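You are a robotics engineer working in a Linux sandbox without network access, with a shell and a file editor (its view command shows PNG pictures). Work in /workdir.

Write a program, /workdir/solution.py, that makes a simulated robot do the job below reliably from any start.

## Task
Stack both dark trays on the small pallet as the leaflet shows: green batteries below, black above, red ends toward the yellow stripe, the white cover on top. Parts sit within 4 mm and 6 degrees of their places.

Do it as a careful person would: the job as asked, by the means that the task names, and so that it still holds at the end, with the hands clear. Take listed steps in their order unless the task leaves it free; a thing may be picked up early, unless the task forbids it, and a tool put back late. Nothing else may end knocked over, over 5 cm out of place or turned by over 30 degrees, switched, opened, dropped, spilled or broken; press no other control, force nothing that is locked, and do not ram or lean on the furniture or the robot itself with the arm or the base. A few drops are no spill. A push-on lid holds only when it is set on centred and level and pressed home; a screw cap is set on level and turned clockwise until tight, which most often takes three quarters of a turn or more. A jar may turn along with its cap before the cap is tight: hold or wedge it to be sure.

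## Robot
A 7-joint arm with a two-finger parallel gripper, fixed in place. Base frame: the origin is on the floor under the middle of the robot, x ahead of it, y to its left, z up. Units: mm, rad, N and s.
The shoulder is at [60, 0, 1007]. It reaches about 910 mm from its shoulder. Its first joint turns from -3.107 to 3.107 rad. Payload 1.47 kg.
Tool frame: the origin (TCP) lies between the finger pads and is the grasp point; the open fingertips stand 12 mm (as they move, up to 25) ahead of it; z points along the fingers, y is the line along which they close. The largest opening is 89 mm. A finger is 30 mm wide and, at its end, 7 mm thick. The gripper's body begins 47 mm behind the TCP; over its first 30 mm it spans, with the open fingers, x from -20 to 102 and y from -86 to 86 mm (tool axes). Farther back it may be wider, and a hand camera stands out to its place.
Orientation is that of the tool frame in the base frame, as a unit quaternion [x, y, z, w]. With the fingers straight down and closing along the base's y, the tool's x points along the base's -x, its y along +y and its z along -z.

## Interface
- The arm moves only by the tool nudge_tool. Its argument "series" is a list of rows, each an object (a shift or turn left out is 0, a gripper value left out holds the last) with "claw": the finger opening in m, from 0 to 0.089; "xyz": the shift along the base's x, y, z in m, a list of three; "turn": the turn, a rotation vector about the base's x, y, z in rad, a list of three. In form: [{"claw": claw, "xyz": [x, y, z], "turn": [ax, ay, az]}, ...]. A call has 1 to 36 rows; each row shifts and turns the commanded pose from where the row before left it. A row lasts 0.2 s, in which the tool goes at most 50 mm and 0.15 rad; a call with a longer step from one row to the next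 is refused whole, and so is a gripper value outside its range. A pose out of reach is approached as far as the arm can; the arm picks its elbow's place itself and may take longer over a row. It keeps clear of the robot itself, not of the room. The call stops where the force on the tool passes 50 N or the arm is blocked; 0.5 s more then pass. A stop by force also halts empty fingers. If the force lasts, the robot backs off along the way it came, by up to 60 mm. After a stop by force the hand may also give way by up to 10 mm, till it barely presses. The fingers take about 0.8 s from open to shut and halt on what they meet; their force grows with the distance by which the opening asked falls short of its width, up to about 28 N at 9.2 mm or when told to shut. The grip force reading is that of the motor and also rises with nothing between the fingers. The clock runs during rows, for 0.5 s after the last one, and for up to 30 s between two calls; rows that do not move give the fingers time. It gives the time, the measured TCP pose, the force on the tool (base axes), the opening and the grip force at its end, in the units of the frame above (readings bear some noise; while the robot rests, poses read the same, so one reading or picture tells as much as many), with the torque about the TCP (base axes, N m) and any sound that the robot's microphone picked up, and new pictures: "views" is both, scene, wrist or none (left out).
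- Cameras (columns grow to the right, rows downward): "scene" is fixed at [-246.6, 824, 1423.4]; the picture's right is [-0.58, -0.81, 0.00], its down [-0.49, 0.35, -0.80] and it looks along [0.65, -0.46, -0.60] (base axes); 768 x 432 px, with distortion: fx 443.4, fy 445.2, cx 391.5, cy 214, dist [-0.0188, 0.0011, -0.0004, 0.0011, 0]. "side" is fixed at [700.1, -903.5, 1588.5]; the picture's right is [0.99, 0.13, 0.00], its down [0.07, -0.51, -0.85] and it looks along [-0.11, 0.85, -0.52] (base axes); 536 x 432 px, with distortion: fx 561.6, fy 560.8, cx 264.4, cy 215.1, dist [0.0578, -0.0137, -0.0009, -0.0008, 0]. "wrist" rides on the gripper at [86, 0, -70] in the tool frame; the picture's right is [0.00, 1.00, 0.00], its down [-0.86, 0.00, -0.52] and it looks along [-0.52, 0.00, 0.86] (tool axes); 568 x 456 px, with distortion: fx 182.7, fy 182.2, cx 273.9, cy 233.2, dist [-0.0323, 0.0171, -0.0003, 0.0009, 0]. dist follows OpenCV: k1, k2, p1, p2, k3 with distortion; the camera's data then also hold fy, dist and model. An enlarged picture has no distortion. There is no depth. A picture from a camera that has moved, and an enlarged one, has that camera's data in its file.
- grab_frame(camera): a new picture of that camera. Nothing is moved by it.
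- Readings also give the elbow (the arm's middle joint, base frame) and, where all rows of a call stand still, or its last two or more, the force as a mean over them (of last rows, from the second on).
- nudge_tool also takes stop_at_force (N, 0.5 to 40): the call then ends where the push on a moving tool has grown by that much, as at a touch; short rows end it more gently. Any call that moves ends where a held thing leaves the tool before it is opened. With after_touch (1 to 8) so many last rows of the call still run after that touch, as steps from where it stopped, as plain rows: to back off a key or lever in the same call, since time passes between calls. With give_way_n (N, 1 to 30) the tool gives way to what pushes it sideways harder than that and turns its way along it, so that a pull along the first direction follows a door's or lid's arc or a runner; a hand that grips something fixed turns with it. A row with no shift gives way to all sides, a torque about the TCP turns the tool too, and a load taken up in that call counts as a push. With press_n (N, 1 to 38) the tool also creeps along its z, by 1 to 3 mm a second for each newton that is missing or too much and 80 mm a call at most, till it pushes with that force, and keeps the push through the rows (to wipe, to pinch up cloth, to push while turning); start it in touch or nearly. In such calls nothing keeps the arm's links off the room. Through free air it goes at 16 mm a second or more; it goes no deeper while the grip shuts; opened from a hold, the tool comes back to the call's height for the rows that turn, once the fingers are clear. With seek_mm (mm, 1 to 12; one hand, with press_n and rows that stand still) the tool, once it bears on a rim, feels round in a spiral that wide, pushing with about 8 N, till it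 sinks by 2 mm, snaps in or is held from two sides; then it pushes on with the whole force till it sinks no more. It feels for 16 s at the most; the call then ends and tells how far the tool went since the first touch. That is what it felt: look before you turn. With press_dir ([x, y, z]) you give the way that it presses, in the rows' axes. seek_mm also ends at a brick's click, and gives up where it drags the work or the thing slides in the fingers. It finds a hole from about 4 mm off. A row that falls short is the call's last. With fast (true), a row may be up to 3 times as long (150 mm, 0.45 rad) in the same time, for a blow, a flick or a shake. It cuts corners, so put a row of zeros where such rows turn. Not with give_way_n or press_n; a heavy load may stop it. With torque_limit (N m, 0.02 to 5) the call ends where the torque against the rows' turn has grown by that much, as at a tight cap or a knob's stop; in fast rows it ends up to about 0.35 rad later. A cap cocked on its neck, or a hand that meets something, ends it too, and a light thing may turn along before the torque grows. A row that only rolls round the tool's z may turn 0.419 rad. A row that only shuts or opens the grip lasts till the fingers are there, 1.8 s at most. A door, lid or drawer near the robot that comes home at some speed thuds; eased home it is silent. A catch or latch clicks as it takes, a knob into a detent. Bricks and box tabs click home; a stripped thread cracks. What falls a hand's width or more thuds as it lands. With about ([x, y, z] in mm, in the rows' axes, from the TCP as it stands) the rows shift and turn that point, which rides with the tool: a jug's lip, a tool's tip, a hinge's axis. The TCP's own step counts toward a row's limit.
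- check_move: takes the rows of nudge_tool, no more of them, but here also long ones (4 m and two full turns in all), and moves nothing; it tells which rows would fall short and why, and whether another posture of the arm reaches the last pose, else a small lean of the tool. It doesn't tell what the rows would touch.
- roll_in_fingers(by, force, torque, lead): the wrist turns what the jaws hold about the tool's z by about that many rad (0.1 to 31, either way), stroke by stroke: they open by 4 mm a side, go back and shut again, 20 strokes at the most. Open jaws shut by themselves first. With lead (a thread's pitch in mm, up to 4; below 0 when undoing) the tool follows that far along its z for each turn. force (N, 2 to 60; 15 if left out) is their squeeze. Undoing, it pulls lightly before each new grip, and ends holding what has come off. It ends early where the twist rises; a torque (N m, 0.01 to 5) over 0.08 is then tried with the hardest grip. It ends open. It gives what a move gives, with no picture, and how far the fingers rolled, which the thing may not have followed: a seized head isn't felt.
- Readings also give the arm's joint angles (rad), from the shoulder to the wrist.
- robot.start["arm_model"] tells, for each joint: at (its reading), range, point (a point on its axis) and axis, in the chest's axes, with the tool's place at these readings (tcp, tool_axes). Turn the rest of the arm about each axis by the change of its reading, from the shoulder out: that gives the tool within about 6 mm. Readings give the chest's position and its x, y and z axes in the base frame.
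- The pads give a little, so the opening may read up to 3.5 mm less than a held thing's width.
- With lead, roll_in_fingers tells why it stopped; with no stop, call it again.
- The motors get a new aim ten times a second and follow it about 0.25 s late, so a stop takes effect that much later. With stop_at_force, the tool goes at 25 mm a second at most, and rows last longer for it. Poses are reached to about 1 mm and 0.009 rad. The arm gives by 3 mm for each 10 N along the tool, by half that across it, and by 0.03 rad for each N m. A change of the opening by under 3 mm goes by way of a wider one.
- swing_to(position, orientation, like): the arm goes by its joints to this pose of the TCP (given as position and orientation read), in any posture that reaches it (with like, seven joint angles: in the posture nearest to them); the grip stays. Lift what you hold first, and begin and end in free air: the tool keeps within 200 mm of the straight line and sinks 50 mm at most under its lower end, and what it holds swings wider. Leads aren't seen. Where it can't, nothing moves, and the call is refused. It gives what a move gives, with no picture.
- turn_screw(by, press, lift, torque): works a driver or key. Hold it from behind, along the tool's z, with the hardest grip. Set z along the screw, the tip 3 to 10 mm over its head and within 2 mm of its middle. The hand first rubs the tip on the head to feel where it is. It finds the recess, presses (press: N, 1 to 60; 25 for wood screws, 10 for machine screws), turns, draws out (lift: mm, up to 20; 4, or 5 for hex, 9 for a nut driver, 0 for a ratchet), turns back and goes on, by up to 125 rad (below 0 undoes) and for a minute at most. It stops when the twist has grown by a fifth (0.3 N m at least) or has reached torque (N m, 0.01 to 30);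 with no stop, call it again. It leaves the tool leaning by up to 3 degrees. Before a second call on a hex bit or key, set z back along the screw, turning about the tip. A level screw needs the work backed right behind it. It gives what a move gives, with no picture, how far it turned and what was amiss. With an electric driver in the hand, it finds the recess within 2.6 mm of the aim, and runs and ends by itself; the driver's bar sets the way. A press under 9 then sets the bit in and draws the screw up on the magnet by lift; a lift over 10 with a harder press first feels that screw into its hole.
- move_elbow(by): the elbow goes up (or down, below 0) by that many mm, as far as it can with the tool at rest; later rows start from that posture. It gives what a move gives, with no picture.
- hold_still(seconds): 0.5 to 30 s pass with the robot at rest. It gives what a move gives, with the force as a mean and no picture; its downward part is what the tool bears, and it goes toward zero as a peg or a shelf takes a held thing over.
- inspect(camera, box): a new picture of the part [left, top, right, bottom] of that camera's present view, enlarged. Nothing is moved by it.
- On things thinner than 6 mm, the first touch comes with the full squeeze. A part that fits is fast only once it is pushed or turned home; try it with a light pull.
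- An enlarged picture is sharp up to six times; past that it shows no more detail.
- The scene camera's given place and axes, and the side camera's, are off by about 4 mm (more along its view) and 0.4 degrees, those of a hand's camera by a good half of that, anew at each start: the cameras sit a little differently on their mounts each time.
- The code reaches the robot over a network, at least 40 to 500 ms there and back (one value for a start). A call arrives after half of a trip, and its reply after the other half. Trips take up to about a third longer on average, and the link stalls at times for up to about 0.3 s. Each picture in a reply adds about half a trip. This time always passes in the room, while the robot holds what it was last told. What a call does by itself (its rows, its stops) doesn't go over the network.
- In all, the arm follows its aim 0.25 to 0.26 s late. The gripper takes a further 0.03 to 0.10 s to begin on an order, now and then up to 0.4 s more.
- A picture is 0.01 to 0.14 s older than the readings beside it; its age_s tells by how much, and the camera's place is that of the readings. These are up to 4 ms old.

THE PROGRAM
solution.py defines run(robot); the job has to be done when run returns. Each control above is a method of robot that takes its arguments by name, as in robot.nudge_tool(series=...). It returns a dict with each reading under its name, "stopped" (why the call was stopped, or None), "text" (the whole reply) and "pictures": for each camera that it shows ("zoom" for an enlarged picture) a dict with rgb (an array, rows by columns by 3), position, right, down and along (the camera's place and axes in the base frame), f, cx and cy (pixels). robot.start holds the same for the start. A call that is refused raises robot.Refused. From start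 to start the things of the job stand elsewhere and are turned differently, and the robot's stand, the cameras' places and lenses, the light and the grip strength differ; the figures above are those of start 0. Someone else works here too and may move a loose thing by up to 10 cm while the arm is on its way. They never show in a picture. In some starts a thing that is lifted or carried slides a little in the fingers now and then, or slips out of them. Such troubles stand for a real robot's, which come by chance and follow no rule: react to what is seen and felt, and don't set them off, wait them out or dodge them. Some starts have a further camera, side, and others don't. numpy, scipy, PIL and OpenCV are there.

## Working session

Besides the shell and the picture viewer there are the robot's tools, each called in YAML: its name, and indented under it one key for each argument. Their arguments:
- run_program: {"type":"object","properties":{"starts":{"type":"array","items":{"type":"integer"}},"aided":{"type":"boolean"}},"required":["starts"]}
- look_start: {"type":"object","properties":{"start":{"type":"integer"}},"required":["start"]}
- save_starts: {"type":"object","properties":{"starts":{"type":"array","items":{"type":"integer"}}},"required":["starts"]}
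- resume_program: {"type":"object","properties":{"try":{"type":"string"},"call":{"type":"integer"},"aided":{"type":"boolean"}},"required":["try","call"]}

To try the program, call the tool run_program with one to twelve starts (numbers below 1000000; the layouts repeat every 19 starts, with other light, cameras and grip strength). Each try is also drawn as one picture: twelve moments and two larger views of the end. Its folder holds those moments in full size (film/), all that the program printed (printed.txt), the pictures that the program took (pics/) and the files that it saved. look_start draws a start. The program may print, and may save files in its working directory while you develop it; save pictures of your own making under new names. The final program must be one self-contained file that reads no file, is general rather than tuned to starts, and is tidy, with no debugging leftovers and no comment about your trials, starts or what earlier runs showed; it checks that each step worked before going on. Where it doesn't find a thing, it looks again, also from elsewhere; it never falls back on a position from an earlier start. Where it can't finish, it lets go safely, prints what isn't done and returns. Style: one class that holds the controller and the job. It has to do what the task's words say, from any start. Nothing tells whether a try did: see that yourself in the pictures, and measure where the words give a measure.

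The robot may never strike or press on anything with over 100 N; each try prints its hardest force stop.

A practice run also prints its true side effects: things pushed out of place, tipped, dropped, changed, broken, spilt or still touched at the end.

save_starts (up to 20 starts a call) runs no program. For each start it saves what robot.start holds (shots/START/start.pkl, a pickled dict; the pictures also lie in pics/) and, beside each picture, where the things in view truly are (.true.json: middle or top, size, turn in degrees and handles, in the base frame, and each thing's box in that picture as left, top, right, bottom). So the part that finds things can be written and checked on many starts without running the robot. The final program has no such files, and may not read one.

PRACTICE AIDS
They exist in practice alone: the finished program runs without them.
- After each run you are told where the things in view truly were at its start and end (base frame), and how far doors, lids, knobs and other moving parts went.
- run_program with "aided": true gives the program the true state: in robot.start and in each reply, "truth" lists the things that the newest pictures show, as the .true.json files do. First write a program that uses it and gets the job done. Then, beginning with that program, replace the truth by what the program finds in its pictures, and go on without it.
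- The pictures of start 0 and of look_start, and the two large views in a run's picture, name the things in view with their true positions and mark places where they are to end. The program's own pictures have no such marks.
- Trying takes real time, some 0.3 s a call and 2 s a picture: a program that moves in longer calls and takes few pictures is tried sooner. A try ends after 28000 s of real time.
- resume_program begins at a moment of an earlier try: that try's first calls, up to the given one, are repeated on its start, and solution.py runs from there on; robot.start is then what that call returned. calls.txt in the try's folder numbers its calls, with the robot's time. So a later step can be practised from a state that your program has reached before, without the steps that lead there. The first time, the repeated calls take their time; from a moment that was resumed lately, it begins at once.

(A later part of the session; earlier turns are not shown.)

```bash
cd /workdir; grep -v '^ \|^Trace\|^Value' runs/009_start17/trace.txt | cut -c1-260 | head -60; grep -h 'pallet \[.*mount\|leaflet' runs/009_*/trace.txt | cut -c1-200
```

```text
[3 6s] measure#1 pallet sup 0.95 [530.   49.8 743.5] yaw -90.0 up [ -0.  -0. 100.] d [6.2 8.4 3.5] r [ 0.  -0.  -0.8] 
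[13 29s] pallet [525.8  49.4 738.1] yaw -89.9 up [  0.   0. 100.] mount [-0.4  0.2  6.4] [-1.3  1.2 -0.3] bench [124.7 124.1 108.8]
[15 36s] leaflet ['[686.1 -40.6 738.1] yaw -84.0 up [45.2  4.7 89.1]']
[23 57s] survey black [ 252.3 -224.3  737.9] 81 q1.39 | tray [ 555.8 -277.   736.7] 92 q1.40 | tray [711.5 371.9 736.8] 106 q1.41 | black [ 385.9 -405.4  738. ] 112 q1.59 | green [334.3 248.1 738.1] 15 q1.61 | green [435.9 461.9 738. ] 132 q1.63 | green [377.5
[23 57s] plan tray [ 555.8 -277.   736.7] cost 0.0 w 83.3 open 89.0 tip [ 0.  0. 17.] z [   0.    0. -100.] twists 31 -6 (1.5s)
[25 67s] plan tray [ 553.5 -273.4  737.8] cost 0.0 w 83.3 open 89.0 tip [ 0.  0. 17.] z [   0.    0. -100.] twists 32 -6 (0.9s)
[28 77s] measure#2 tray sup 0.56 [ 553.  -273.6  738.4] yaw 92.6 up [ -0.   0. 100.] d [-0.5 -0.2  0.6] r [-0.  -0.  -0.1] 
[29 79s] settled d [-0.7  0.2  0.2] r [0.1 0.1 0. ]
[31 84s] shut 82.9 27.7 F [0.8, -0.2, 1.3]
[34 90s] measure#3 tray sup 0.66 [524.7  49.6 806.6] yaw 90.3 up [  0.8  -0.7 100. ] d [-1.4  0.8  0.7] r [ 0.4 -0.2 -0. ] Fz -2.7 w 82.9
[38 96s] settled d [ 0.1 -1.1  0.8] r [-0.4  0.2 -0. ]
[39 99s] follow 12 touch d [0.3 0.6 8.6] r [ 0.1  0.1 -0. ] F [-0.2, 0.3, -1.8] stopped in row 10: the force on the tool changed by as much as was asked; the commanded pose now lies on the row's line, as far along as the tool got
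[44 106s] measure#4 tray sup 0.63 [526.6  50.  778.8] yaw 90.0 up [ -0.3  -0.  100. ] d [ 0.6  0.  -0.3] r [-0.  -0.3 -0. ] 
[44 106s] SEATED tray d [-0.7  0.8  0.3] r [ 0.2  0.  -0. ]
[44 106s] plan green [334.3 248.1 738.1] cost 0.0 w 25 open 37 tip [ 0.  0. 28.] z [   0.    0. -100.] twists -27 -15 (0.8s)
[46 111s] plan green [333.4 248.9 738.2] cost 0.0 w 25 open 37 tip [ 0.  0. 28.] z [   0.    0. -100.] twists -27 -15 (0.2s)
[49 118s] measure#5 green sup 0.87 [332.7 248.7 738.3] yaw 15.0 up [ -0.  -0. 100.] d [-0.7 -0.1  0.1] r [ 0.  -0.   0.1] 
[50 120s] settled d [-0.6  0.2  0.1] r [-0.3 -0.3  0.1]
[52 124s] shut 24.6 27.3 F [0.0, 0.7, 0.4]
[55 131s] measure#6 green sup 0.96 [529.1 124.8 830. ] yaw -0.6 up [  0.3  -1.2 100. ] d [ 0.6  0.2 -1.7] r [ 0.6 -0.4  0.3] Fz -3.3 w 24.6
[58 135s] settled d [-0.4  0.   0.1] r [-0.  -0.1  0.2]
[59 138s] follow 15 touch d [-1.3 -0.7  9.7] r [-0.   0.1  0.2] F [0.3, 0.7, -1.9] stopped in row 12: the force on the tool changed by as much as was asked; the commanded pose now lies on the row's line, as far along as the tool got
[64 145s] measure#7 green sup 0.99 [526.8 123.8 792.7] yaw 0.6 up [ -1.9   0.2 100. ] d [ 1.6 -0.6  0.1] r [-0.1 -1.1  0.4] 
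[64 145s] SEATED green d [1.3 0.2 1.7] r [ 1.1 -0.1  0.6]
[64 145s] plan green [435.9 461.9 738. ] cost 0.0 w 25 open 37 tip [ 0.  0. 28.] z [   0.    0. -100.] twists 81 -9 (0.5s)
[66 152s] plan green [435.3 462.3 738.2] cost 0.0 w 25 open 37 tip [ 0.  0. 28.] z [   0.    0. -100.] twists 81 -9 (0.2s)
[69 159s] measure#8 green sup 0.90 [435.8 462.3 738.4] yaw 132.1 up [  0.  -0. 100.] d [0.5 0.1 0.2] r [-0.  -0.   0.3] 
[71 162s] settled d [-0.2  0.3  0. ] r [-0.3 -0.1  0.2]
[73 166s] shut 24.7 28.2 F [-0.5, 0.5, -0.3]
[76 176s] measure#9 green sup 0.88 [529.3  76.  829.4] yaw 0.1 up [  1.   -0.3 100. ] d [ 1.2  0.1 -2.2] r [ 0.4 -0.8  0.4] Fz -3.8 w 24.7
[78 179s] settled d [-0.7 -0.3  0.1] r [ 0.2 -0.   0.1]
[79 182s] follow 15 touch d [ 0.  -0.5 10.2] r [0.2 0.1 0.1] F [-1.2, 0.0, -1.6] stopped in row 12: the force on the tool changed by as much as was asked; the commanded pose now lies on the row's line, as far along as the tool got
[84 189s] measure#10 green sup 0.94 [526.5  74.8 792.9] yaw 0.7 up [  0.1  -1.5 100. ] d [-0.   0.1 -0.3] r [ 0.7 -0.   0.6] 
[84 189s] SEATED green d [ 0.2 -0.1  1.9] r [-0.1  0.9  0.7]
[84 189s] plan green [301.1 482.8 737.8] cost 0.0 w 25 open 37 tip [ 0.  0. 28.] z [   0.    0. -100.] twists 72 -3 (0.4s)
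[86 196s] plan green [300.6 482.6 738.3] cost 0.0 w 25 open 37 tip [ 0.  0. 28.] z [   0.    0. -100.] twists 72 -3 (0.2s)
[89 203s] measure#11 green sup 0.94 [301.  482.6 738.5] yaw 135.1 up [  0.   0. 100.] d [0.4 0.  0.2] r [-0.   0.  -0.1] 
[91 206s] settled d [-0.1 -0.2  0.4] r [ 0.2  0.4 -0.1]
[93 210s] shut 24.8 28.2 F [0.7, -0.1, 0.1]
[96 220s] measure#12 green sup 0.82 [526.5  23.1 816.1] yaw -0.3 up [  2.2   1.9 100. ] d [0.4 1.5 9.1] r [-1.  -1.2  0.4] Fz -2.2 w 24.8
[100 225s] settled d [ 0.3 -0.4 -0.1] r [-0.1  0.2 -0.3]
[101 228s] follow 14 touch d [ 0.5  0.2 10.8] r [-0.1  0.4 -0.3] F [0.0, -0.2, -1.6] stopped in row 11: the force on the tool changed by as much as was asked; the commanded pose now lies on the row's line, as far along as the tool got
[106 235s] measure#13 green sup 0.95 [527.   24.8 793.8] yaw 0.1 up [  0.4   0.7 100. ] d [ 0.3 -0.4  0. ] r [-0.3 -0.2  0.4] 
[106 235s] SEATED green d [0.3 0.4 2.8] r [-0.2 -0.4  0.1]
[106 235s] plan green [377.9 337.2 737.7] cost 1.8 w 25 open 37 tip [ 0.  0. 28.] z [   0.    0. -100.] twists -167 3 (0.1s)
[108 241s] plan green [377.  340.  738.2] cost 1.9 w 25 open 37 tip [ 0.  0. 28.] z [   0.    0. -100.] twists -167 3 (0.1s)
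[111 247s] measure#14 green sup 0.92 [376.9 340.4 738.3] yaw -120.8 up [  0.  -0. 100.] d [-0.1  0.5  0.1] r [-0.  -0.  -0.3] 
[112 249s] settled d [-0.3 -0.  -0.3] r [-0.1 -0.3  0.1]
[114 254s] shut 25.1 27.8 F [-0.1, 0.5, 0.6]
[117 262s] measure#15 green sup 0.87 [528.4 -24.1 829.1] yaw -0.4 up [ -0.1  -0.7 100. ] d [ 2.8  0.4 -2.1] r [ 0.3 -0.3  0.3] Fz -3.3 w 25.1
[120 267s] settled d [-0.6 -0.1  0.1] r [-0.1  0.4  0.1]
[121 270s] follow 15 touch d [ 0.6 -0.2  9.6] r [-0.1  0.4 -0.2] F [-0.5, 0.2, -2.0] stopped in row 12: the force on the tool changed by as much as was asked; the commanded pose now lies on the row's line, as far along as the tool got
[126 277s] measure#16 green sup 0.91 [529.  -25.7 793.2] yaw 0.2 up [ -2.9   0.  100. ] d [ 2.  -0.5  0.6] r [ 0.  -2.   0.4] 
[126 277s] !! NOT SEATED green d [0.7 2.3 2.3] r [ 1.7 -0.   0.2]
[126 277s] plan green [529.  -25.7 793.2] cost 0.6 w 25 open 37 tip [ 0.  0. 28.] z [   0.    0. -100.] twists 3 3 (0.2s)
[128 279s] !! CRASH Traceback (most recent call last):

[13 30s] pallet [584.3 371.1 738.3] yaw -45.0 up [  0.   0. 100.] mount [-0.5 -1.6 -2.6] [-1.2 -1.4 -1.7] bench [158.2 161.4 149. ]
[15 37s] leaflet ['[756.  481.4 738.3] yaw -50.0 up [34.8 29.2 89.1]']
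[13 27s] pallet [547.7 266.  739.1] yaw -45.0 up [  0.   0. 100.] mount [-2.  -2.3  1.7] [-5.5  0.8 -5.3] bench [156.3 151.8 131.6]
[15 34s] leaflet ['[614.7 451.1 739.1] yaw -40.0 up [29.2 34.8 89.1]']
[13 29s] pallet [548.5 336.2 738.4] yaw -45.1 up [  0.   0. 100.] mount [ 2.5  0.1 -1. ] [-0.8  1.1 -0.3] bench [149.8 149.5 135.8]
[15 36s] leaflet ['[654.  437.8 738.4] yaw -41.3 up [30.  34.1 89.1]']
[13 29s] pallet [525.8  49.4 738.1] yaw -89.9 up [  0.   0. 100.] mount [-0.4  0.2  6.4] [-1.3  1.2 -0.3] bench [124.7 124.1 108.8]
[15 36s] leaflet ['[686.1 -40.6 738.1] yaw -84.0 up [45.2  4.7 89.1]']
[13 29s] pallet [619.4 336.3 737.6] yaw -45.3 up [  0.   0. 100.] mount [-3.   0.8  5.7] [ 1.9 -3.7  5.4] bench [159.8 165.1 154.9]
[15 35s] leaflet ['[817.3 433.1 737.6] yaw -48.4 up [34.  30.1 89.1]']
```

```bash
cd /workdir; ls; wc -l src/*.py dev/*.py; cat build.sh; cat src/a_geometry.py
```

```text
build.sh
dev
pics
runs
shots
solution.py
src
start0
v
  205 src/a_geometry.py
  321 src/b_vision.py
   67 src/c_paths.py
   57 src/d_grasps.py
  377 src/e_job.py
   43 dev/base.py
   69 dev/collect.py
   19 dev/common.py
   61 dev/dims.py
   19 dev/kin.py
   18 dev/lay.py
   20 dev/lib.py
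   45 dev/m1.py
    7 dev/m2.py
   10 dev/mont.py
   17 dev/recorder.py
   18 dev/t_col.py
   21 dev/t_det.py
   10 dev/t_pal.py
   36 dev/t_plan.py
   52 dev/trace.py
   16 dev/tri.py
   82 dev/vis0.py
 1590 total
#!/bin/bash
# build.sh clean | dev [extra files]
cd /workdir
cat src/a_geometry.py src/b_vision.py src/c_paths.py src/d_grasps.py src/e_job.py > solution.py
if [ "$1" != clean ]; then shift; cat dev/recorder.py dev/trace.py "$@" >> solution.py; fi
python3 -c "import ast;ast.parse(open('solution.py').read())"; wc -l solution.py
"""Stack two trays of batteries and a cover on the pallet, in the leaflet's order.

Units are mm, rad and N. A pose is a 4 x 4 matrix in the robot's base frame. A thing's
own frame has its origin in the middle of its underside, x along its length and z up.
A battery's red end lies toward -x, the pallet's yellow stripe toward -y.
"""
from functools import lru_cache
from itertools import product
from types import SimpleNamespace as Record

import cv2
import numpy as np
from numpy.linalg import inv, norm
from scipy.spatial.transform import Rotation

X, Y, Z = np.eye(3)
DEG = np.pi / 180


# ---------------------------------------------------------------- poses

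def turn(vector):
    return Rotation.from_rotvec(vector).as_matrix()


def turn_between(start, end):
    """The rotation vector (base axes) that takes one pose's axes to the other's."""
    return Rotation.from_matrix(end[:3, :3] @ start[:3, :3].T).as_rotvec()


def make_pose(axes=np.eye(3), place=(0, 0, 0)):
    pose = np.eye(4)
    pose[:3, :3], pose[:3, 3] = axes, place
    return pose


def level_pose(place, yaw=0.0):
    return make_pose(turn(yaw * Z), place)


def shifted(pose, shift):
    return make_pose(pose[:3, :3], pose[:3, 3] + shift)


def apply(pose, points):
    return np.asarray(points) @ pose[:3, :3].T + pose[:3, 3]


def heading(vector):
    return np.arctan2(vector[1], vector[0])


def toward(angle):
    return np.array([np.cos(angle), np.sin(angle), 0.0])


def wrap(angle):
    return (angle + np.pi) % (2 * np.pi) - np.pi


def unit(vectors):
    return vectors / (norm(vectors, axis=-1, keepdims=True) + 1e-12)


def dots(a, b):
    return (a * b).sum(-1)


def fingers_down(yaw):
    """Tool axes with the fingers straight down and the camera's side toward yaw."""
    return turn(yaw * Z) @ np.diag([1.0, -1.0, -1.0])


# ---------------------------------------------------------------- shapes

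BENCH, DARK, RIM, SHADE = (150, 150, 135), (52, 50, 49), (66, 64, 63), (33, 33, 33)
GREEN, DECK, YELLOW, RED = (60, 150, 62), (45, 125, 70), (200, 170, 45), (195, 60, 52)
WHITE, PAPER, METAL = (190, 178, 170), (200, 190, 170), (205, 195, 170)

DECK_HEIGHT = 40.3      # the pallet's deck over the bench
TRAY_PITCH = 73.7       # from one tray's underside to the next one's
POCKET_FLOOR = 12.2
POCKETS = (-75, -25, 25, 75)
LEAFLET_LEAN = 27 * DEG


def make_shape(parts, step=3.0):
    """A shape of boxes (x range, y range, z range, colour, bevel), with points along their edges."""
    low = np.array([[min(r) for r in part[:3]] for part in parts], float)
    high = np.array([[max(r) for r in part[:3]] for part in parts], float)
    rows = []
    for lo, hi, part in zip(low, high, parts):
        for along, s, t in product(range(3), (-1, 1), (-1, 1)):
            count = int((hi[along] - lo[along] - 2 * part[4] - 1) / step)
            first, second = s * np.eye(3)[(along + 1) % 3], t * np.eye(3)[(along + 2) % 3]
            middle = (lo + hi) / 2 + (first + second) * (hi - lo) / 2
            rows += [np.r_[middle + (k - (count - 1) / 2) * step * np.eye(3)[along], first, second, part[4]]
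                     for k in range(count)]
    rows = np.array(rows)
    corners = np.array(list(product(*zip(low.min(0), high.max(0)))))
    return Record(low=low, high=high, colour=np.array([part[3] for part in parts], float), corners=corners,
                  points=rows[:, :3], first=rows[:, 3:6], second=rows[:, 6:9], bevel=rows[:, 9])


def tray_parts():
    floor = POCKET_FLOOR
    parts = [((-110, 110), (-65, 65), (7.3, floor), DARK, .7)]
    for s in (-1, 1):
        parts += [((-110, 110), (s * 61, s * 65), (floor, 40.2), DARK, .7),
                  ((s * 106, s * 110), (-65, 65), (floor, 34.3), DARK, .7)]
        for t in (-1, 1):
            parts += [((s * 84.3, s * 110), (t * 61, t * 65), (floor, 81), DARK, .7),
                      ((s * 106, s * 110), (t * 41.3, t * 65), (floor, 81), DARK, .7)]
        for x in POCKETS:
            parts += [((x + s * 15.4, x + s * 16.7), (-52.1, 52.1), (floor, 26), RIM, 0),
                      ((x - 16.7, x + 16.7), (s * 50.8, s * 52.1), (floor, 26), RIM, 0)]
    return parts


def pallet_parts():
    deck = DECK_HEIGHT
    parts = [((-129.5, 129.5), (-79.4, 79.4), (deck - 14, deck), DECK, 2),
             ((-98.5, 98.5), (-79.8, -70.7), (deck - 12, deck + .4), YELLOW, 0)]
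    for s, t in product((-1, 1), repeat=2):
        parts += [((s * 86, s * 110.3), (t * 60.8, t * 65.3), (deck, deck + 7), DECK, .8),
                  ((s * 105.7, s * 110.3), (t * 41, t * 65.3), (deck, deck + 7), DECK, .8)]
    return parts


def battery_parts(colour):
    return [((-47.4, 47.4), (-11.6, 11.6), (0, 45), colour, 1),
            ((-48, 48), (-12.4, 12.4), (45, 52.6), colour, .8),
            ((-27.2, 27), (-11.5, 11.5), (52.6, 57.6), colour, 1),
            ((-46.8, -28.1), (-10.7, 10.7), (52.6, 58), RED, 1),
            ((29.5, 44.8), (-6, 6), (52.6, 55), SHADE, .5),
            ((31.2, 44.1), (-2.4, 2.4), (55, 57.4), METAL, .3)]


SHAPES = {
    'tray': make_shape(tray_parts(), 4),
    'pallet': make_shape(pallet_parts()),
    'green': make_shape(battery_parts(GREEN), 2),
    'black': make_shape(battery_parts(DARK), 2),
    'cover': make_shape([((-109.8, 109.8), (-64.8, 64.8), (9.7, 12.2), WHITE, .7),
                         ((-44.3, 44.3), (-8.1, 8.1), (12.2, 38), WHITE, 2.5)]),
    'leaflet': make_shape([((-210, 210), (0, 60), (0, 297), PAPER, 0),
                           ((-210, 210), (60, 170), (30, 225), PAPER, 0)], 8),
}


def fingertip(opening):
    """How far the fingertips stand ahead of the TCP; the fingers swing on links."""
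    return np.sqrt(53.2 ** 2 - (opening / 2 - 10) ** 2) - 28.2


@lru_cache(maxsize=None)
def hand_shape(opening, margin=0.0):
    """The gripper, its camera and the wrist, in the tool frame."""
    tip, half = fingertip(opening), opening / 2
    boxes = [((-24, 24), (-50, 50), (-80, -47)), ((-52, 36), (-52, 52), (-140, -72)),
             ((-48, 48), (-48, 48), (-290, -140))]
    if not margin:
        boxes += [((68, 103), (-14, 14), (-90, -54)), ((30, 70), (-8, 8), (-115, -78))]
    for s in (-1, 1):
        boxes += [((-15, 15), (s * half, s * (half + 7)), (tip - 40, tip - 2)),
                  ((-13, 13), (s * half, s * (half + 7)), (tip - 5, tip)),
                  ((-8, 8), (s * half, s * (half + 13)), (tip - 40, tip - 9)),
                  ((-5, 5), (s * half, s * (half + 13)), (tip - 12, tip - 6.5)),
                  ((-16, 16), (s * (half - 2), s * (half + 17)), (tip - 53, tip - 40)),
                  ((-16, 16), (s * max(half - 25, 0), s * (half + 30)), (tip - 80, tip - 51)),
                  ((-8, 8), (s * half, s * (half + 43)), (tip - 90, tip - 57))]
    return make_shape([[(min(r) - margin, max(r) + margin) for r in box] + [SHADE, 0] for box in boxes], 5)


def cast(shape, pose, origin, rays):
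    """How far each ray goes to the shape, and the shaded colour of the face that it meets."""
    origin, rays = (origin - pose[:3, 3]) @ pose[:3, :3], rays @ pose[:3, :3]
    scale = (1 / np.where(abs(rays) < 1e-9, 1e-9, rays)).astype(np.float32)
    a, b = (shape.low - origin).astype(np.float32), (shape.high - origin).astype(np.float32)
    spans = [(np.outer(scale[:, k], a[:, k]), np.outer(scale[:, k], b[:, k])) for k in range(3)]
    near = np.array([np.minimum(*span) for span in spans])
    enter, leave = near.max(0), np.min([np.maximum(*span) for span in spans], 0)
    enter[(enter > leave) | (enter < 0)] = np.inf
    each, part = np.arange(len(rays)), enter.argmin(1)
    axis = near[:, each, part].argmax(0)
    upward = -np.sign(rays[each, axis]) * pose[2, axis]
    return enter[each, part], shape.colour[part] * (.5 + .5 * np.maximum(upward, -.3))[:, None]


def gap(shape, pose, other, other_pose, limit=30.0):
    """The distance between two shapes, up to the limit; 0 where they overlap."""
    least = limit
    for a, b, between in ((shape, other, inv(other_pose) @ pose), (other, shape, inv(pose) @ other_pose)):
        corners = apply(between, a.corners)
        if (corners.min(0) > b.corners[-1] + least).any() or (corners.max(0) < b.corners[0] - least).any():
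            return least
        points = apply(between, a.points)
        points = points[((points > b.corners[0] - least) & (points < b.corners[-1] + least)).all(1)]
        if len(points):
            squares = sum(np.maximum(np.maximum(b.low[:, k] - points[:, k, None],
                                                points[:, k, None] - b.high[:, k]), 0) ** 2 for k in range(3))
            least = min(least, np.sqrt(squares.min()))
    return least
```

```bash
cd /workdir; cat src/b_vision.py src/c_paths.py src/d_grasps.py
```

```text
# ---------------------------------------------------------------- pictures

def camera_pose(picture):
    u, _, v = np.linalg.svd(np.c_[picture['right'], picture['down'], picture['along']])
    return make_pose(u @ v, picture['position'])


def make_view(picture, mount=np.eye(4), hand=None, bench=BENCH):
    """A picture with its camera, put right by mount.

    hand is the (shape, pose) that blocks the view, bench the bench's colour as this camera sees it.
    """
    rgb = np.asarray(picture['rgb'], np.float32)
    return Record(rgb=rgb, log=cv2.GaussianBlur(np.log(rgb + 20), (0, 0), .8), hand=hand, bench=bench, colours=None,
                  pose=camera_pose(picture) @ mount, size=np.array(rgb.shape[1::-1]),
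                  focal=np.array([picture['f'], picture.get('fy', picture['f'])]),
                  centre=np.array([picture['cx'], picture['cy']]), dist=picture.get('dist'))


def project(view, points):
    local = (points - view.pose[:3, 3]) @ view.pose[:3, :3]
    depth = np.maximum(local[..., 2], 1)
    x, y = local[..., 0] / depth, local[..., 1] / depth
    if view.dist is not None:
        k1, k2, p1, p2, k3 = view.dist
        r = x * x + y * y
        capped = np.minimum(r, 5)
        gain = 1 + capped * (k1 + capped * (k2 + capped * k3))
        x, y = (x * gain + 2 * p1 * x * y + p2 * (r + 2 * x * x),
                y * gain + 2 * p2 * x * y + p1 * (r + 2 * y * y))
    return np.stack([x, y], -1) * view.focal + view.centre


def ramp(values, zero, one):
    return np.clip((values - zero) / (one - zero), 0, 1)


COLOURS = ('red', 'green', 'yellow', 'dark', 'white', 'paper', 'bright', 'bench', 'shown')


def colour_maps(view):
    """For each of COLOURS a map of how well each pixel belongs to it, judged against the bench's colour."""
    if view.colours is None:
        shown = np.ones(view.rgb.shape[:2], np.uint8)
        if view.hand:
            shape, pose = view.hand
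            for low, high in zip(shape.low, shape.high):
                outline = project(view, apply(pose, list(product(*np.linspace(low, high, 5).T))))
                cv2.fillConvexPoly(shown, cv2.convexHull(outline.clip(-3000, 3000).astype(np.int32)), 0)
        r, g, b = ((cv2.GaussianBlur(view.rgb, (0, 0), .6) + 4) / np.add(view.bench, 4)).transpose(2, 0, 1)
        tint, warmth = (cv2.GaussianBlur(np.log(ratio), (0, 0), .8) for ratio in (g / np.sqrt(r * b), r / b))
        plain = (shown > 0) & (g > .6) & (abs(tint) < .015) & (abs(warmth) < .06)
        exposure = np.median(g[plain]) if plain.sum() > 4000 else 1
        light = (r + g + b) / 3 / exposure
        maps = dict(red=ramp(r / np.maximum(g, b), 1.35, 1.8),
                    green=ramp(g / np.maximum(r, b), 1.1, 1.25),
                    yellow=ramp(np.minimum(r, 1.2 * g) / b, 1.6, 2.2) * ramp(g / r, 1.3, 1.1),
                    dark=ramp(np.maximum(np.maximum(r, g), b) / exposure, .68, .52) * ramp(tint, .3, .15),
                    white=ramp(abs(tint + .06), .04, .02) * ramp(light, .7, .9) * ramp(warmth, .11, .06),
                    paper=ramp(abs(tint + .04), .028, .018) * ramp(light, .6, .75),
                    bright=ramp(light, .7, 1.1) * ramp(abs(tint), .3, .15),
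                    bench=ramp(tint, -.024, -.012) * ramp(tint, .08, .05) * ramp(light, .45, .6), shown=shown)
        view.colours = np.pad(np.array([maps[name] * shown for name in COLOURS], np.float32),
                              ((0, 0), (1, 1), (1, 1)))
    return view.colours


def colour_at(view, colour, points):
    pixels = np.clip(project(view, points) + 1.5, 0, view.size + 1).astype(int)
    return colour_maps(view)[colour, pixels[..., 1], pixels[..., 0]]


def bench_colour(views, pallet):
    """The bench's colour in these views, taken round the pallet."""
    points = apply(pallet, [(x, y, 0) for x, y in product(range(-180, 181, 15), range(-60, 136, 15))
                            if abs(x) > 160 or y > 100])
    samples = []
    for view in views:
        pixels = project(view, points).astype(int)
        pixels = pixels[((pixels >= 0) & (pixels < view.size)).all(1)]
        samples += list(cv2.blur(view.rgb, (5, 5))[pixels[:, 1], pixels[:, 0]] + 4)
    samples = np.array(samples)
    samples = samples[samples.min(1) > .7 * np.percentile(samples.min(1), 75)]
    red, blue = np.median(samples[:, [0, 2]] / samples[:, 1:2], 0)
    return np.median(samples[:, 1]) * np.array([red, 1, blue]) - 4


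# ---------------------------------------------------------------- finding things by their colours

def patch(xs, ys, z, colour, weight, under=None, count=(6, 4)):
    """Points of a pattern; with under, a point counts only where its whole column has the colour."""
    places = list(product(np.linspace(*xs, count[0]), np.linspace(*ys, count[1])))
    return [(x, y, z, x, y, z if under is None else under, COLOURS.index(colour), weight / len(places))
            for x, y in places]


def frame(x, y, z, colour, weight, under=None, count=(8, 5)):
    """The same, round a rectangle."""
    return (patch((-x, x), (-y, y), z, colour, weight / 2, under, (count[0], 2)) +
            patch((-x, x), (-.8 * y, .8 * y), z, colour, weight / 2, under, (2, count[1])))


def make_pattern(points, turns, step, rest=np.eye(4), period=2 * np.pi, spread=1):
    """A pattern whose first patch, spread steps wide, anchors the search; rest is the thing's pose on a level place."""
    rows = np.array(points)
    colour = rows[:, 6].astype(int)
    anchor = rows[:np.argmax(np.r_[(rows[:, 6:] != rows[0, 6:]).any(1), True])]
    return Record(top=rows[:, :3], bottom=rows[:, 3:6], colour=colour, weight=rows[:, 7], step=step, rest=rest,
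                  spread=spread, anchor=anchor[:, :3].mean(0), yaws=np.arange(turns) * period / turns)


def battery_pattern(body, other):
    return make_pattern(patch((-43, -32), (-6, 6), 58, 'red', .3, count=(3, 3)) +
                        patch((-22, 24), (-8, 8), 57, body, .35, count=(6, 3)) +
                        patch((-22, 24), (-8, 8), 57, other, -.35, count=(4, 2)) +
                        patch((-20, 44), (-9, 9), 51, 'bench', -.3, count=(6, 2)) +
                        patch((34, 41), (0, 0), 57, 'bright', .15, count=(3, 1)) +
                        frame(55, 19, 54, 'bench', .2) + frame(45, 9, 3, 'bench', -.3) +
                        patch((-37, -37), (-17, 17), 58, 'red', -.2, count=(1, 2)), 60, 3)


def leaflet_pattern():
    rest = make_pose(turn(-LEAFLET_LEAN * X))
    rows = np.array(patch((-203, 203), (7, 7), 0, 'paper', .5, count=(14, 1)) +
                    patch((-203, 203), (20, 120), 0, 'paper', .5, count=(2, 8)) +
                    patch((-200, 200), (-9, -9), 0, 'bench', .3, count=(14, 1)) +
                    patch((-200, 200), (-9, -9), 0, 'paper', -.3, count=(14, 1)) +
                    patch((-220, 220), (20, 120), 0, 'paper', -.5, count=(2, 8)))
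    rows[:, :3] = rows[:, 3:6] = apply(rest, rows[:, [0, 2, 1]])
    return make_pattern(rows, 90, 10, rest)


PATTERNS = {
    'pallet': [make_pattern(patch((-90, 90), (-75, -75), 41, 'yellow', .4, count=(9, 1)) +
                            frame(120, 60, 40, 'green', .3) + patch((-90, 90), (-40, 40), 40, 'green', .3) +
                            frame(140, 90, 40, 'green', -.5, under=20) +
                            patch((-108, 108), (-75, -75), 41, 'yellow', -.1, count=(2, 1)), 90, 5)],
    'tray': [make_pattern(patch((-80, 80), (-40, 40), 20, 'dark', .3) +
                          frame(104, 59, 33, 'dark', .5, under=10) +
                          patch((-107, 107), (-62, 62), 75, 'dark', .2, under=45, count=(2, 2)) +
                          frame(119, 74, 33, 'dark', -.6, under=8), 24, 11, period=np.pi, spread=4)],
    'cover': [make_pattern(patch((-80, 80), (-40, 40), 12, 'white', .4) + frame(104, 59, 12, 'white', .6) +
                           frame(117, 72, 12, 'white', -.7), 24, 11, period=np.pi, spread=4)],
    'green': [battery_pattern('green', 'dark')],
    'black': [battery_pattern('dark', 'green')],
    'leaflet': [leaflet_pattern()],
}


def pattern_scores(view, pattern, anchors, yaw):
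    axes = turn(yaw * Z)
    places = (anchors - axes @ pattern.anchor)[:, None].astype(np.float32)
    values = colour_at(view, pattern.colour, places + pattern.top @ axes.T)
    column = (pattern.top != pattern.bottom).any(1)
    if column.any():
        below = colour_at(view, pattern.colour[column], places + pattern.bottom[column] @ axes.T)
        values[:, column] = np.minimum(values[:, column], below)
    return values @ pattern.weight


def match_pattern(view, pattern, centre, radius, least=.5, most=6):
    """Poses within the radius of centre, and on its level, where the pattern's colours fit; best first."""
    span = radius + norm(pattern.anchor[:2])
    line = np.arange(-span, span, pattern.step)
    grid = np.stack(np.meshgrid(line, line, [pattern.anchor[2]], indexing='ij'), -1)[:, :, 0] + centre
    anchors = grid[cv2.blur(colour_at(view, pattern.colour[0], grid), (pattern.spread,) * 2) > .6]
    if not len(anchors):
        return []
    scores = np.array([pattern_scores(view, pattern, anchors, yaw) for yaw in pattern.yaws])
    yaws, scores = pattern.yaws[scores.argmax(0)], scores.max(0)
    nearby = np.array(list(product(range(-2, 3), range(-2, 3), [0]))) * pattern.step / 3
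    found = []
    while scores.max() > least - .2 and len(found) < most:
        best = scores.argmax()
        scores[norm(anchors - anchors[best], axis=1) < 6 * pattern.step] = -1
        fine_yaws = yaws[best] + np.arange(-2, 3) * pattern.yaws[1] / 3
        fine = np.array([pattern_scores(view, pattern, anchors[best] + nearby, yaw) for yaw in fine_yaws])
        k, j = np.nonzero(fine > fine.max() - .01)
        yaw = fine_yaws[k].mean()
        place = anchors[best] + nearby[j].mean(0) - turn(yaw * Z) @ pattern.anchor
        if fine.max() > least and norm(place - centre) < radius:
            found.append((fine.max(), level_pose(place, yaw) @ pattern.rest))
    return sorted(found, key=lambda match: -match[0])


# ---------------------------------------------------------------- fitting a shape to its edges

def visible_edges(view, shape, pose, others):
    """The shape's edge points that show in the view, with the change of colour expected across them."""
    eye, axes = view.pose[:3, 3], pose[:3, :3]
    points, first, second = apply(pose, shape.points), shape.first @ axes.T, shape.second @ axes.T
    rays, pixels = unit(points - eye), project(view, points)
    facing = np.array([dots(first, rays) < 0, dots(second, rays) < 0])
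    keep = facing.any(0) & ((pixels > 4) & (pixels < view.size - 5)).all(1)
    points, first, second, rays, bevel = (a[keep] for a in (points, first, second, rays, shape.bevel))
    outline = ~facing.all(0)[keep]
    along = np.cross(first, second)
    across = unit(np.cross(along, rays))
    across *= np.where(dots(across, first + second) < 0, -1, 1)[:, None]
    probes = unit(np.vstack([points, points + .4 * across, points - .4 * across]) - eye)
    depth, colour = np.full(len(probes), np.inf), np.tile(np.array(BENCH, float), (len(probes), 1))
    for body, body_pose in [(shape, pose)] + others + ([view.hand] if view.hand else []):
        reach, shade = cast(body, body_pose, eye, probes)
        nearer = reach < depth
        depth[nearer], colour[nearer] = reach[nearer], shade[nearer]
    depth, colour = depth.reshape(3, -1), np.log(colour + 20).reshape(3, -1, 3)
    contrast, distance = colour[1] - colour[2], norm(points - eye, axis=1)
    keep = (depth[0] > distance - .3) & (depth[1] > distance - 2) & (norm(contrast, axis=1) > .1)
    share = np.where(outline, dots(across, first) < dots(across, second), .5)[:, None]
    points = points - bevel[:, None] * (share * first + (1 - share) * second)
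    return Record(points=apply(inv(pose), points[keep]), along=along[keep] @ axes, across=across[keep] @ axes,
                  contrast=unit(contrast[keep]),
                  weight=(np.minimum(norm(contrast, axis=1) / .6, 1) * np.where(outline, 1, .4))[keep])


def edge_profiles(view, edges, pose, reach):
    """How strongly the picture shows each edge at 25 offsets across it, from -reach to reach."""
    points = apply(pose, edges.points)
    pixels = project(view, points)
    slopes = np.stack([project(view, points + .1 * axis) - pixels for axis in np.eye(3)], 2) * 10
    along = unit(np.einsum('nij,nj->ni', slopes, edges.along @ pose[:3, :3].T))
    across = np.c_[-along[:, 1], along[:, 0]]
    direction = np.einsum('ni,nij->nj', across, slopes)
    side = np.sign(dots(direction, edges.across @ pose[:3, :3].T))[:, None]
    scale = norm(direction, axis=1)
    spacing = np.maximum(reach * scale / 12, .25)
    line = pixels[:, None] + (np.arange(-12, 13) * spacing[:, None])[..., None] * (across * side)[:, None]
    half = (across * side * np.maximum(spacing * .7, 1)[:, None])[:, None]
    change = sum(sign * cv2.remap(view.log, (line + sign * half + shift * along[:, None]).astype(np.float32),
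                                  None, cv2.INTER_LINEAR, borderMode=cv2.BORDER_REPLICATE)
                 for sign in (-1, 1) for shift in (-1, 1)) / 2
    return Record(points=points, direction=unit(direction * side), spacing=spacing / scale, pixel=1 / scale,
                  strength=np.einsum('nkc,nc->nk', change, edges.contrast))


def edge_offsets(profiles):
    """Where each edge lies in its profile (mm), and how sure that is."""
    strength, each = profiles.strength, np.arange(len(profiles.strength))
    peak = (strength * np.exp(-.5 * (np.arange(-12, 13) / 10) ** 2)).argmax(1).clip(1, 23)
    a, b, c = strength[each, peak - 1], strength[each, peak], strength[each, peak + 1]
    good = (b > .03) & (b >= a - .1 * b) & (b >= c - .1 * b)
    fine = np.clip(.5 * (a - c) / np.minimum(a - 2 * b + c, -1e-6), -1, 1)
    return (peak - 12 + fine) * profiles.spacing, np.where(good, b / (abs(b) + .12), 0)


def motion_slopes(profiles, frame_pose):
    """How far each edge moves for a shift along, or a turn about, the axes of a frame."""
    axes, arms = frame_pose[:3, :3], profiles.points - frame_pose[:3, 3]
    return np.c_[profiles.direction @ axes, np.cross(arms, profiles.direction) @ axes]


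def motion(step):
    return make_pose(turn(step[3:]), step[:3])


def fit_pose(views, shape, pose, slack, others=(), pivot=None):
    """Fit a shape to the pictures' edges. Returns its pose and the share of its edges that were found.

    slack is how far the first guess may be off: three shifts and three turns in the frame pivot.
    """
    pivot = make_pose(place=pose[:3, 3]) if pivot is None else pivot
    slack, guess, total = np.maximum(slack, 1e-6), pose, np.zeros(6)
    random = np.random.default_rng(0)
    lever = norm(apply(pose, shape.corners) - pivot[:3, 3], axis=1).max()
    widest = max(slack[:3].max(), .7 * lever * slack[3:].max())
    support = 0.0
    searches = [share for share in (1, .45, .2) if share * widest > 1.2]
    for stage, size in enumerate(searches + [2.0, 1.5, 1.2, 1.0]):
        if stage <= len(searches):
            sets = [(view, visible_edges(view, shape, pose, list(others))) for view in views]
            sets = [(view, edges) for view, edges in sets if len(edges.points) > 8]
            if not sets:
                return guess, 0.0
            weight = np.concatenate([edges.weight for _, edges in sets])
        reach = 1.6 * size * widest if stage < len(searches) else size
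        each = [vars(edge_profiles(view, edges, pose, reach)) for view, edges in sets]
        profiles = Record(**{key: np.concatenate([one[key] for one in each]) for key in each[0]})
        slopes = motion_slopes(profiles, pivot)
        if stage < len(searches):
            some = random.permutation(len(weight))[:500]
            steps = np.vstack([np.zeros(6), random.uniform(-1, 1, (3000, 6)) * slack * size])
            cells = np.rint(steps @ (slopes / profiles.spacing[:, None])[some].T).clip(-13, 13).astype(int) + 13
            votes = profiles.strength[some].clip(0)
            votes = np.pad(votes / (votes + .15) * weight[some, None], ((0, 0), (1, 1)))
            step = steps[votes[np.arange(len(some)), cells].sum(1).argmax()]
        else:
            offsets, sure = edge_offsets(profiles)
            tolerance = np.maximum(size / 2.5, .6 * profiles.pixel)
            step = np.zeros(6)
            for _ in range(3):
                trust = weight * sure / (1 + ((offsets - slopes @ step) / tolerance) ** 2) ** 2
                step = np.linalg.solve(slopes.T @ (slopes * trust[:, None]) + np.diag(slack ** -2),
                                       slopes.T @ (trust * offsets) - total * slack ** -2)
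            support = weight @ ((sure > .3) & (abs(offsets - slopes @ step) < 1.5 * tolerance)) / weight.sum()
        total = total + step
        pose = pivot @ motion(total) @ inv(pivot) @ guess
    return pose, support


def fit_mount(views, shape, pose):
    """Fit a shape at rest together with the error in the hand camera's mounting, which it puts right."""
    mount = np.eye(4)
    stiffness = np.diag(np.r_[1e-3, 1e-3, 1e-3, 1e9, 1e9, 1, .02, .02, .02, 2e3, 2e3, 2e3])
    for reach in (7, 6, 5, 4, 3, 2, 1.5, 1.2, 1.2, 1.2):
        pivot, normal, pull = make_pose(place=pose[:3, 3]), stiffness.copy(), np.zeros(12)
        for view in views:
            edges = visible_edges(view, shape, pose, [])
            if len(edges.points) > 8:
                profiles = edge_profiles(view, edges, pose, reach)
                offsets, sure = edge_offsets(profiles)
                slopes = np.c_[motion_slopes(profiles, pivot), -motion_slopes(profiles, view.pose)]
                trust = edges.weight * sure / (1 + (2.5 * offsets / reach) ** 2) ** 2
                normal += slopes.T @ (slopes * trust[:, None])
                pull += slopes.T @ (trust * offsets)
        step = np.linalg.solve(normal, pull)
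        pose, mount = pivot @ motion(step[:6]) @ inv(pivot) @ pose, mount @ motion(step[6:])
        for view in views:
            view.pose = view.pose @ motion(step[6:])
    return pose, mount


# ---------------------------------------------------------------- the arm's reach and its paths

SHOULDER = np.array([60.0, 0.0, 1007.0])
CAMERA = np.array([86.0, 0.0, -70.0])       # the wrist camera in the tool frame
WIDE_OPEN = 89.0


def azimuth(place):
    return heading(place - SHOULDER)


def spare_reach(pose):
    """How much farther the arm could stretch with the tool at this pose."""
    fingers = pose[:3, 2]
    arm = pose[:3, 3] - 247 * fingers - SHOULDER
    along = arm @ fingers
    return 649 - np.hypot(along, norm(arm - along * fingers) - 76)


def within_reach(pose, spare=12.0):
    """The pose, leaned outward about the TCP as far as it takes to reach it."""
    axis, leaned = np.cross(toward(azimuth(pose[:3, 3])), Z), pose
    for _ in range(20):
        missing = spare - spare_reach(leaned)
        if missing < .05:
            break
        leaned = make_pose(turn(missing / 260 * axis) @ leaned[:3, :3], pose[:3, 3])
    return leaned


def straight(start, end, step, angle=.1):
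    shift, swing = end[:3, 3] - start[:3, 3], turn_between(start, end)
    count = int(max(norm(shift) / step, norm(swing) / angle)) + 1
    return [make_pose(turn(share * swing) @ start[:3, :3], start[:3, 3] + share * shift)
            for share in np.arange(1, count + 1) / count]


def to_polar(pose, twist_near=0.0):
    """A tool pose as radius, azimuth, height, the hand's twist from facing outward, and its two tilts."""
    place = pose[:3, 3]
    yaw = np.arctan2(pose[1, 0] + pose[0, 1], pose[0, 0] - pose[1, 1])
    tilt = Rotation.from_matrix(fingers_down(yaw).T @ pose[:3, :3]).as_rotvec()
    twist = twist_near + wrap(yaw - azimuth(place) - twist_near)
    return np.r_[norm((place - SHOULDER)[:2]), azimuth(place), place[2], twist, tilt[:2]]


def from_polar(radius, angle, height, twist, tilt_x=0.0, tilt_y=0.0):
    return make_pose(fingers_down(angle + twist) @ turn([tilt_x, tilt_y, 0]),
                     np.r_[(SHOULDER + radius * toward(angle))[:2], height])


def curved(knots, step=32.0, angle=.1):
    """Tool poses along a line through polar knots; such a line never winds the wrist up."""
    poses = []
    for a, b in zip(knots, knots[1:]):
        change = b - a
        length = norm([change[0], change[1] * max(a[0], b[0]), change[2]])
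        count = int(np.ceil(max(length / step, norm([change[1] + change[3], *change[4:]]) / angle) - .01))
        poses += [within_reach(from_polar(*(a + change * (k + 1) / count))) for k in range(count)]
    return poses


def looking_at(target, axes, distance, slant=12 * DEG):
    """The tool pose with these axes whose camera has the target in the open part of its view."""
    return make_pose(axes, target - axes @ (CAMERA + distance * np.array([-np.sin(slant), 0, np.cos(slant)])))


# ---------------------------------------------------------------- grasps

def grasps_on(top, closing, width, room, depth, slides, leans, cost=0.0, give=1.0):
    """Grasps from above on a rib of this width, as tool poses in the thing's frame.

    The fingers open by room more than the width and reach depth below top. They may slide along the rib,
    lean along it (degrees; above 0 the camera rises) and stand up to give degrees askew.
    """
    grasps = []
    for side, slide, lean in product((1, -1), slides, np.multiply(leans, DEG)):
        along = np.cross(side * closing, -Z)
        axes = np.c_[along, side * closing, -Z] @ turn(lean * Y)
        tip = top + slide * along - (depth - 14 * abs(np.sin(lean))) * Z
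        grasps.append(Record(pose=make_pose(axes, tip - fingertip(width) * axes[:, 2]), width=width,
                             opening=min(width + room, WIDE_OPEN), give=give * DEG,
                             cost=cost + abs(slide) / 20 + abs(lean) * 3))
    return grasps


def tray_grasps():
    leans = range(0, 36, 5)
    grasps = grasps_on(26 * Z, X, 83.3, 6, 9, (-30, -15, 0), leans)
    for side in (-1, 1):
        grasps += grasps_on(26 * Z + side * 25 * X, X, 33.3, 6, 9, (-30, -15, 0), leans, cost=1.5)
        grasps += grasps_on(40.2 * Z + side * 63 * Y, Y, 4, 11, 12.5, (-30, -15, 0, 15), leans, cost=4)
    return grasps


def battery_grasps():
    return [grasp for room, cost in ((12, 0), (7, 1))
            for grasp in grasps_on(58 * Z, Y, 25, room, 30, (-26, -13, 0, 13, 26), (-15, -8, 0, 8, 16, 24), cost, 10)]


GRASPS = {'tray': tray_grasps(), 'green': battery_grasps(), 'black': battery_grasps(),
          'cover': grasps_on(38 * Z, Y, 16.2, 16, 21, (-15, 0, 15), (0, 10, 20))}
ENTRY = {'tray': 8, 'cover': 8, 'green': 14, 'black': 14}     # how deep each kind sinks into its place


def twist_cost(pose):
    """Grows as the hand nears the end of its last joint's travel."""
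    return max(abs(to_polar(pose)[3]) / DEG - 130, 0) / 20


def middle(thing):
    return apply(thing.pose, SHAPES[thing.kind].corners.mean(0))


def both_ways(pose):
    return [pose, pose @ level_pose((0, 0, 0), np.pi)]


def misfit(pose, goals):
    """How far a pose is from the nearest of the goals: the distance and the angle."""
    goal = min(goals, key=lambda goal: norm(turn_between(goal, pose)))
    return norm(pose[:3, 3] - goal[:3, 3]), norm(turn_between(goal, pose))
```

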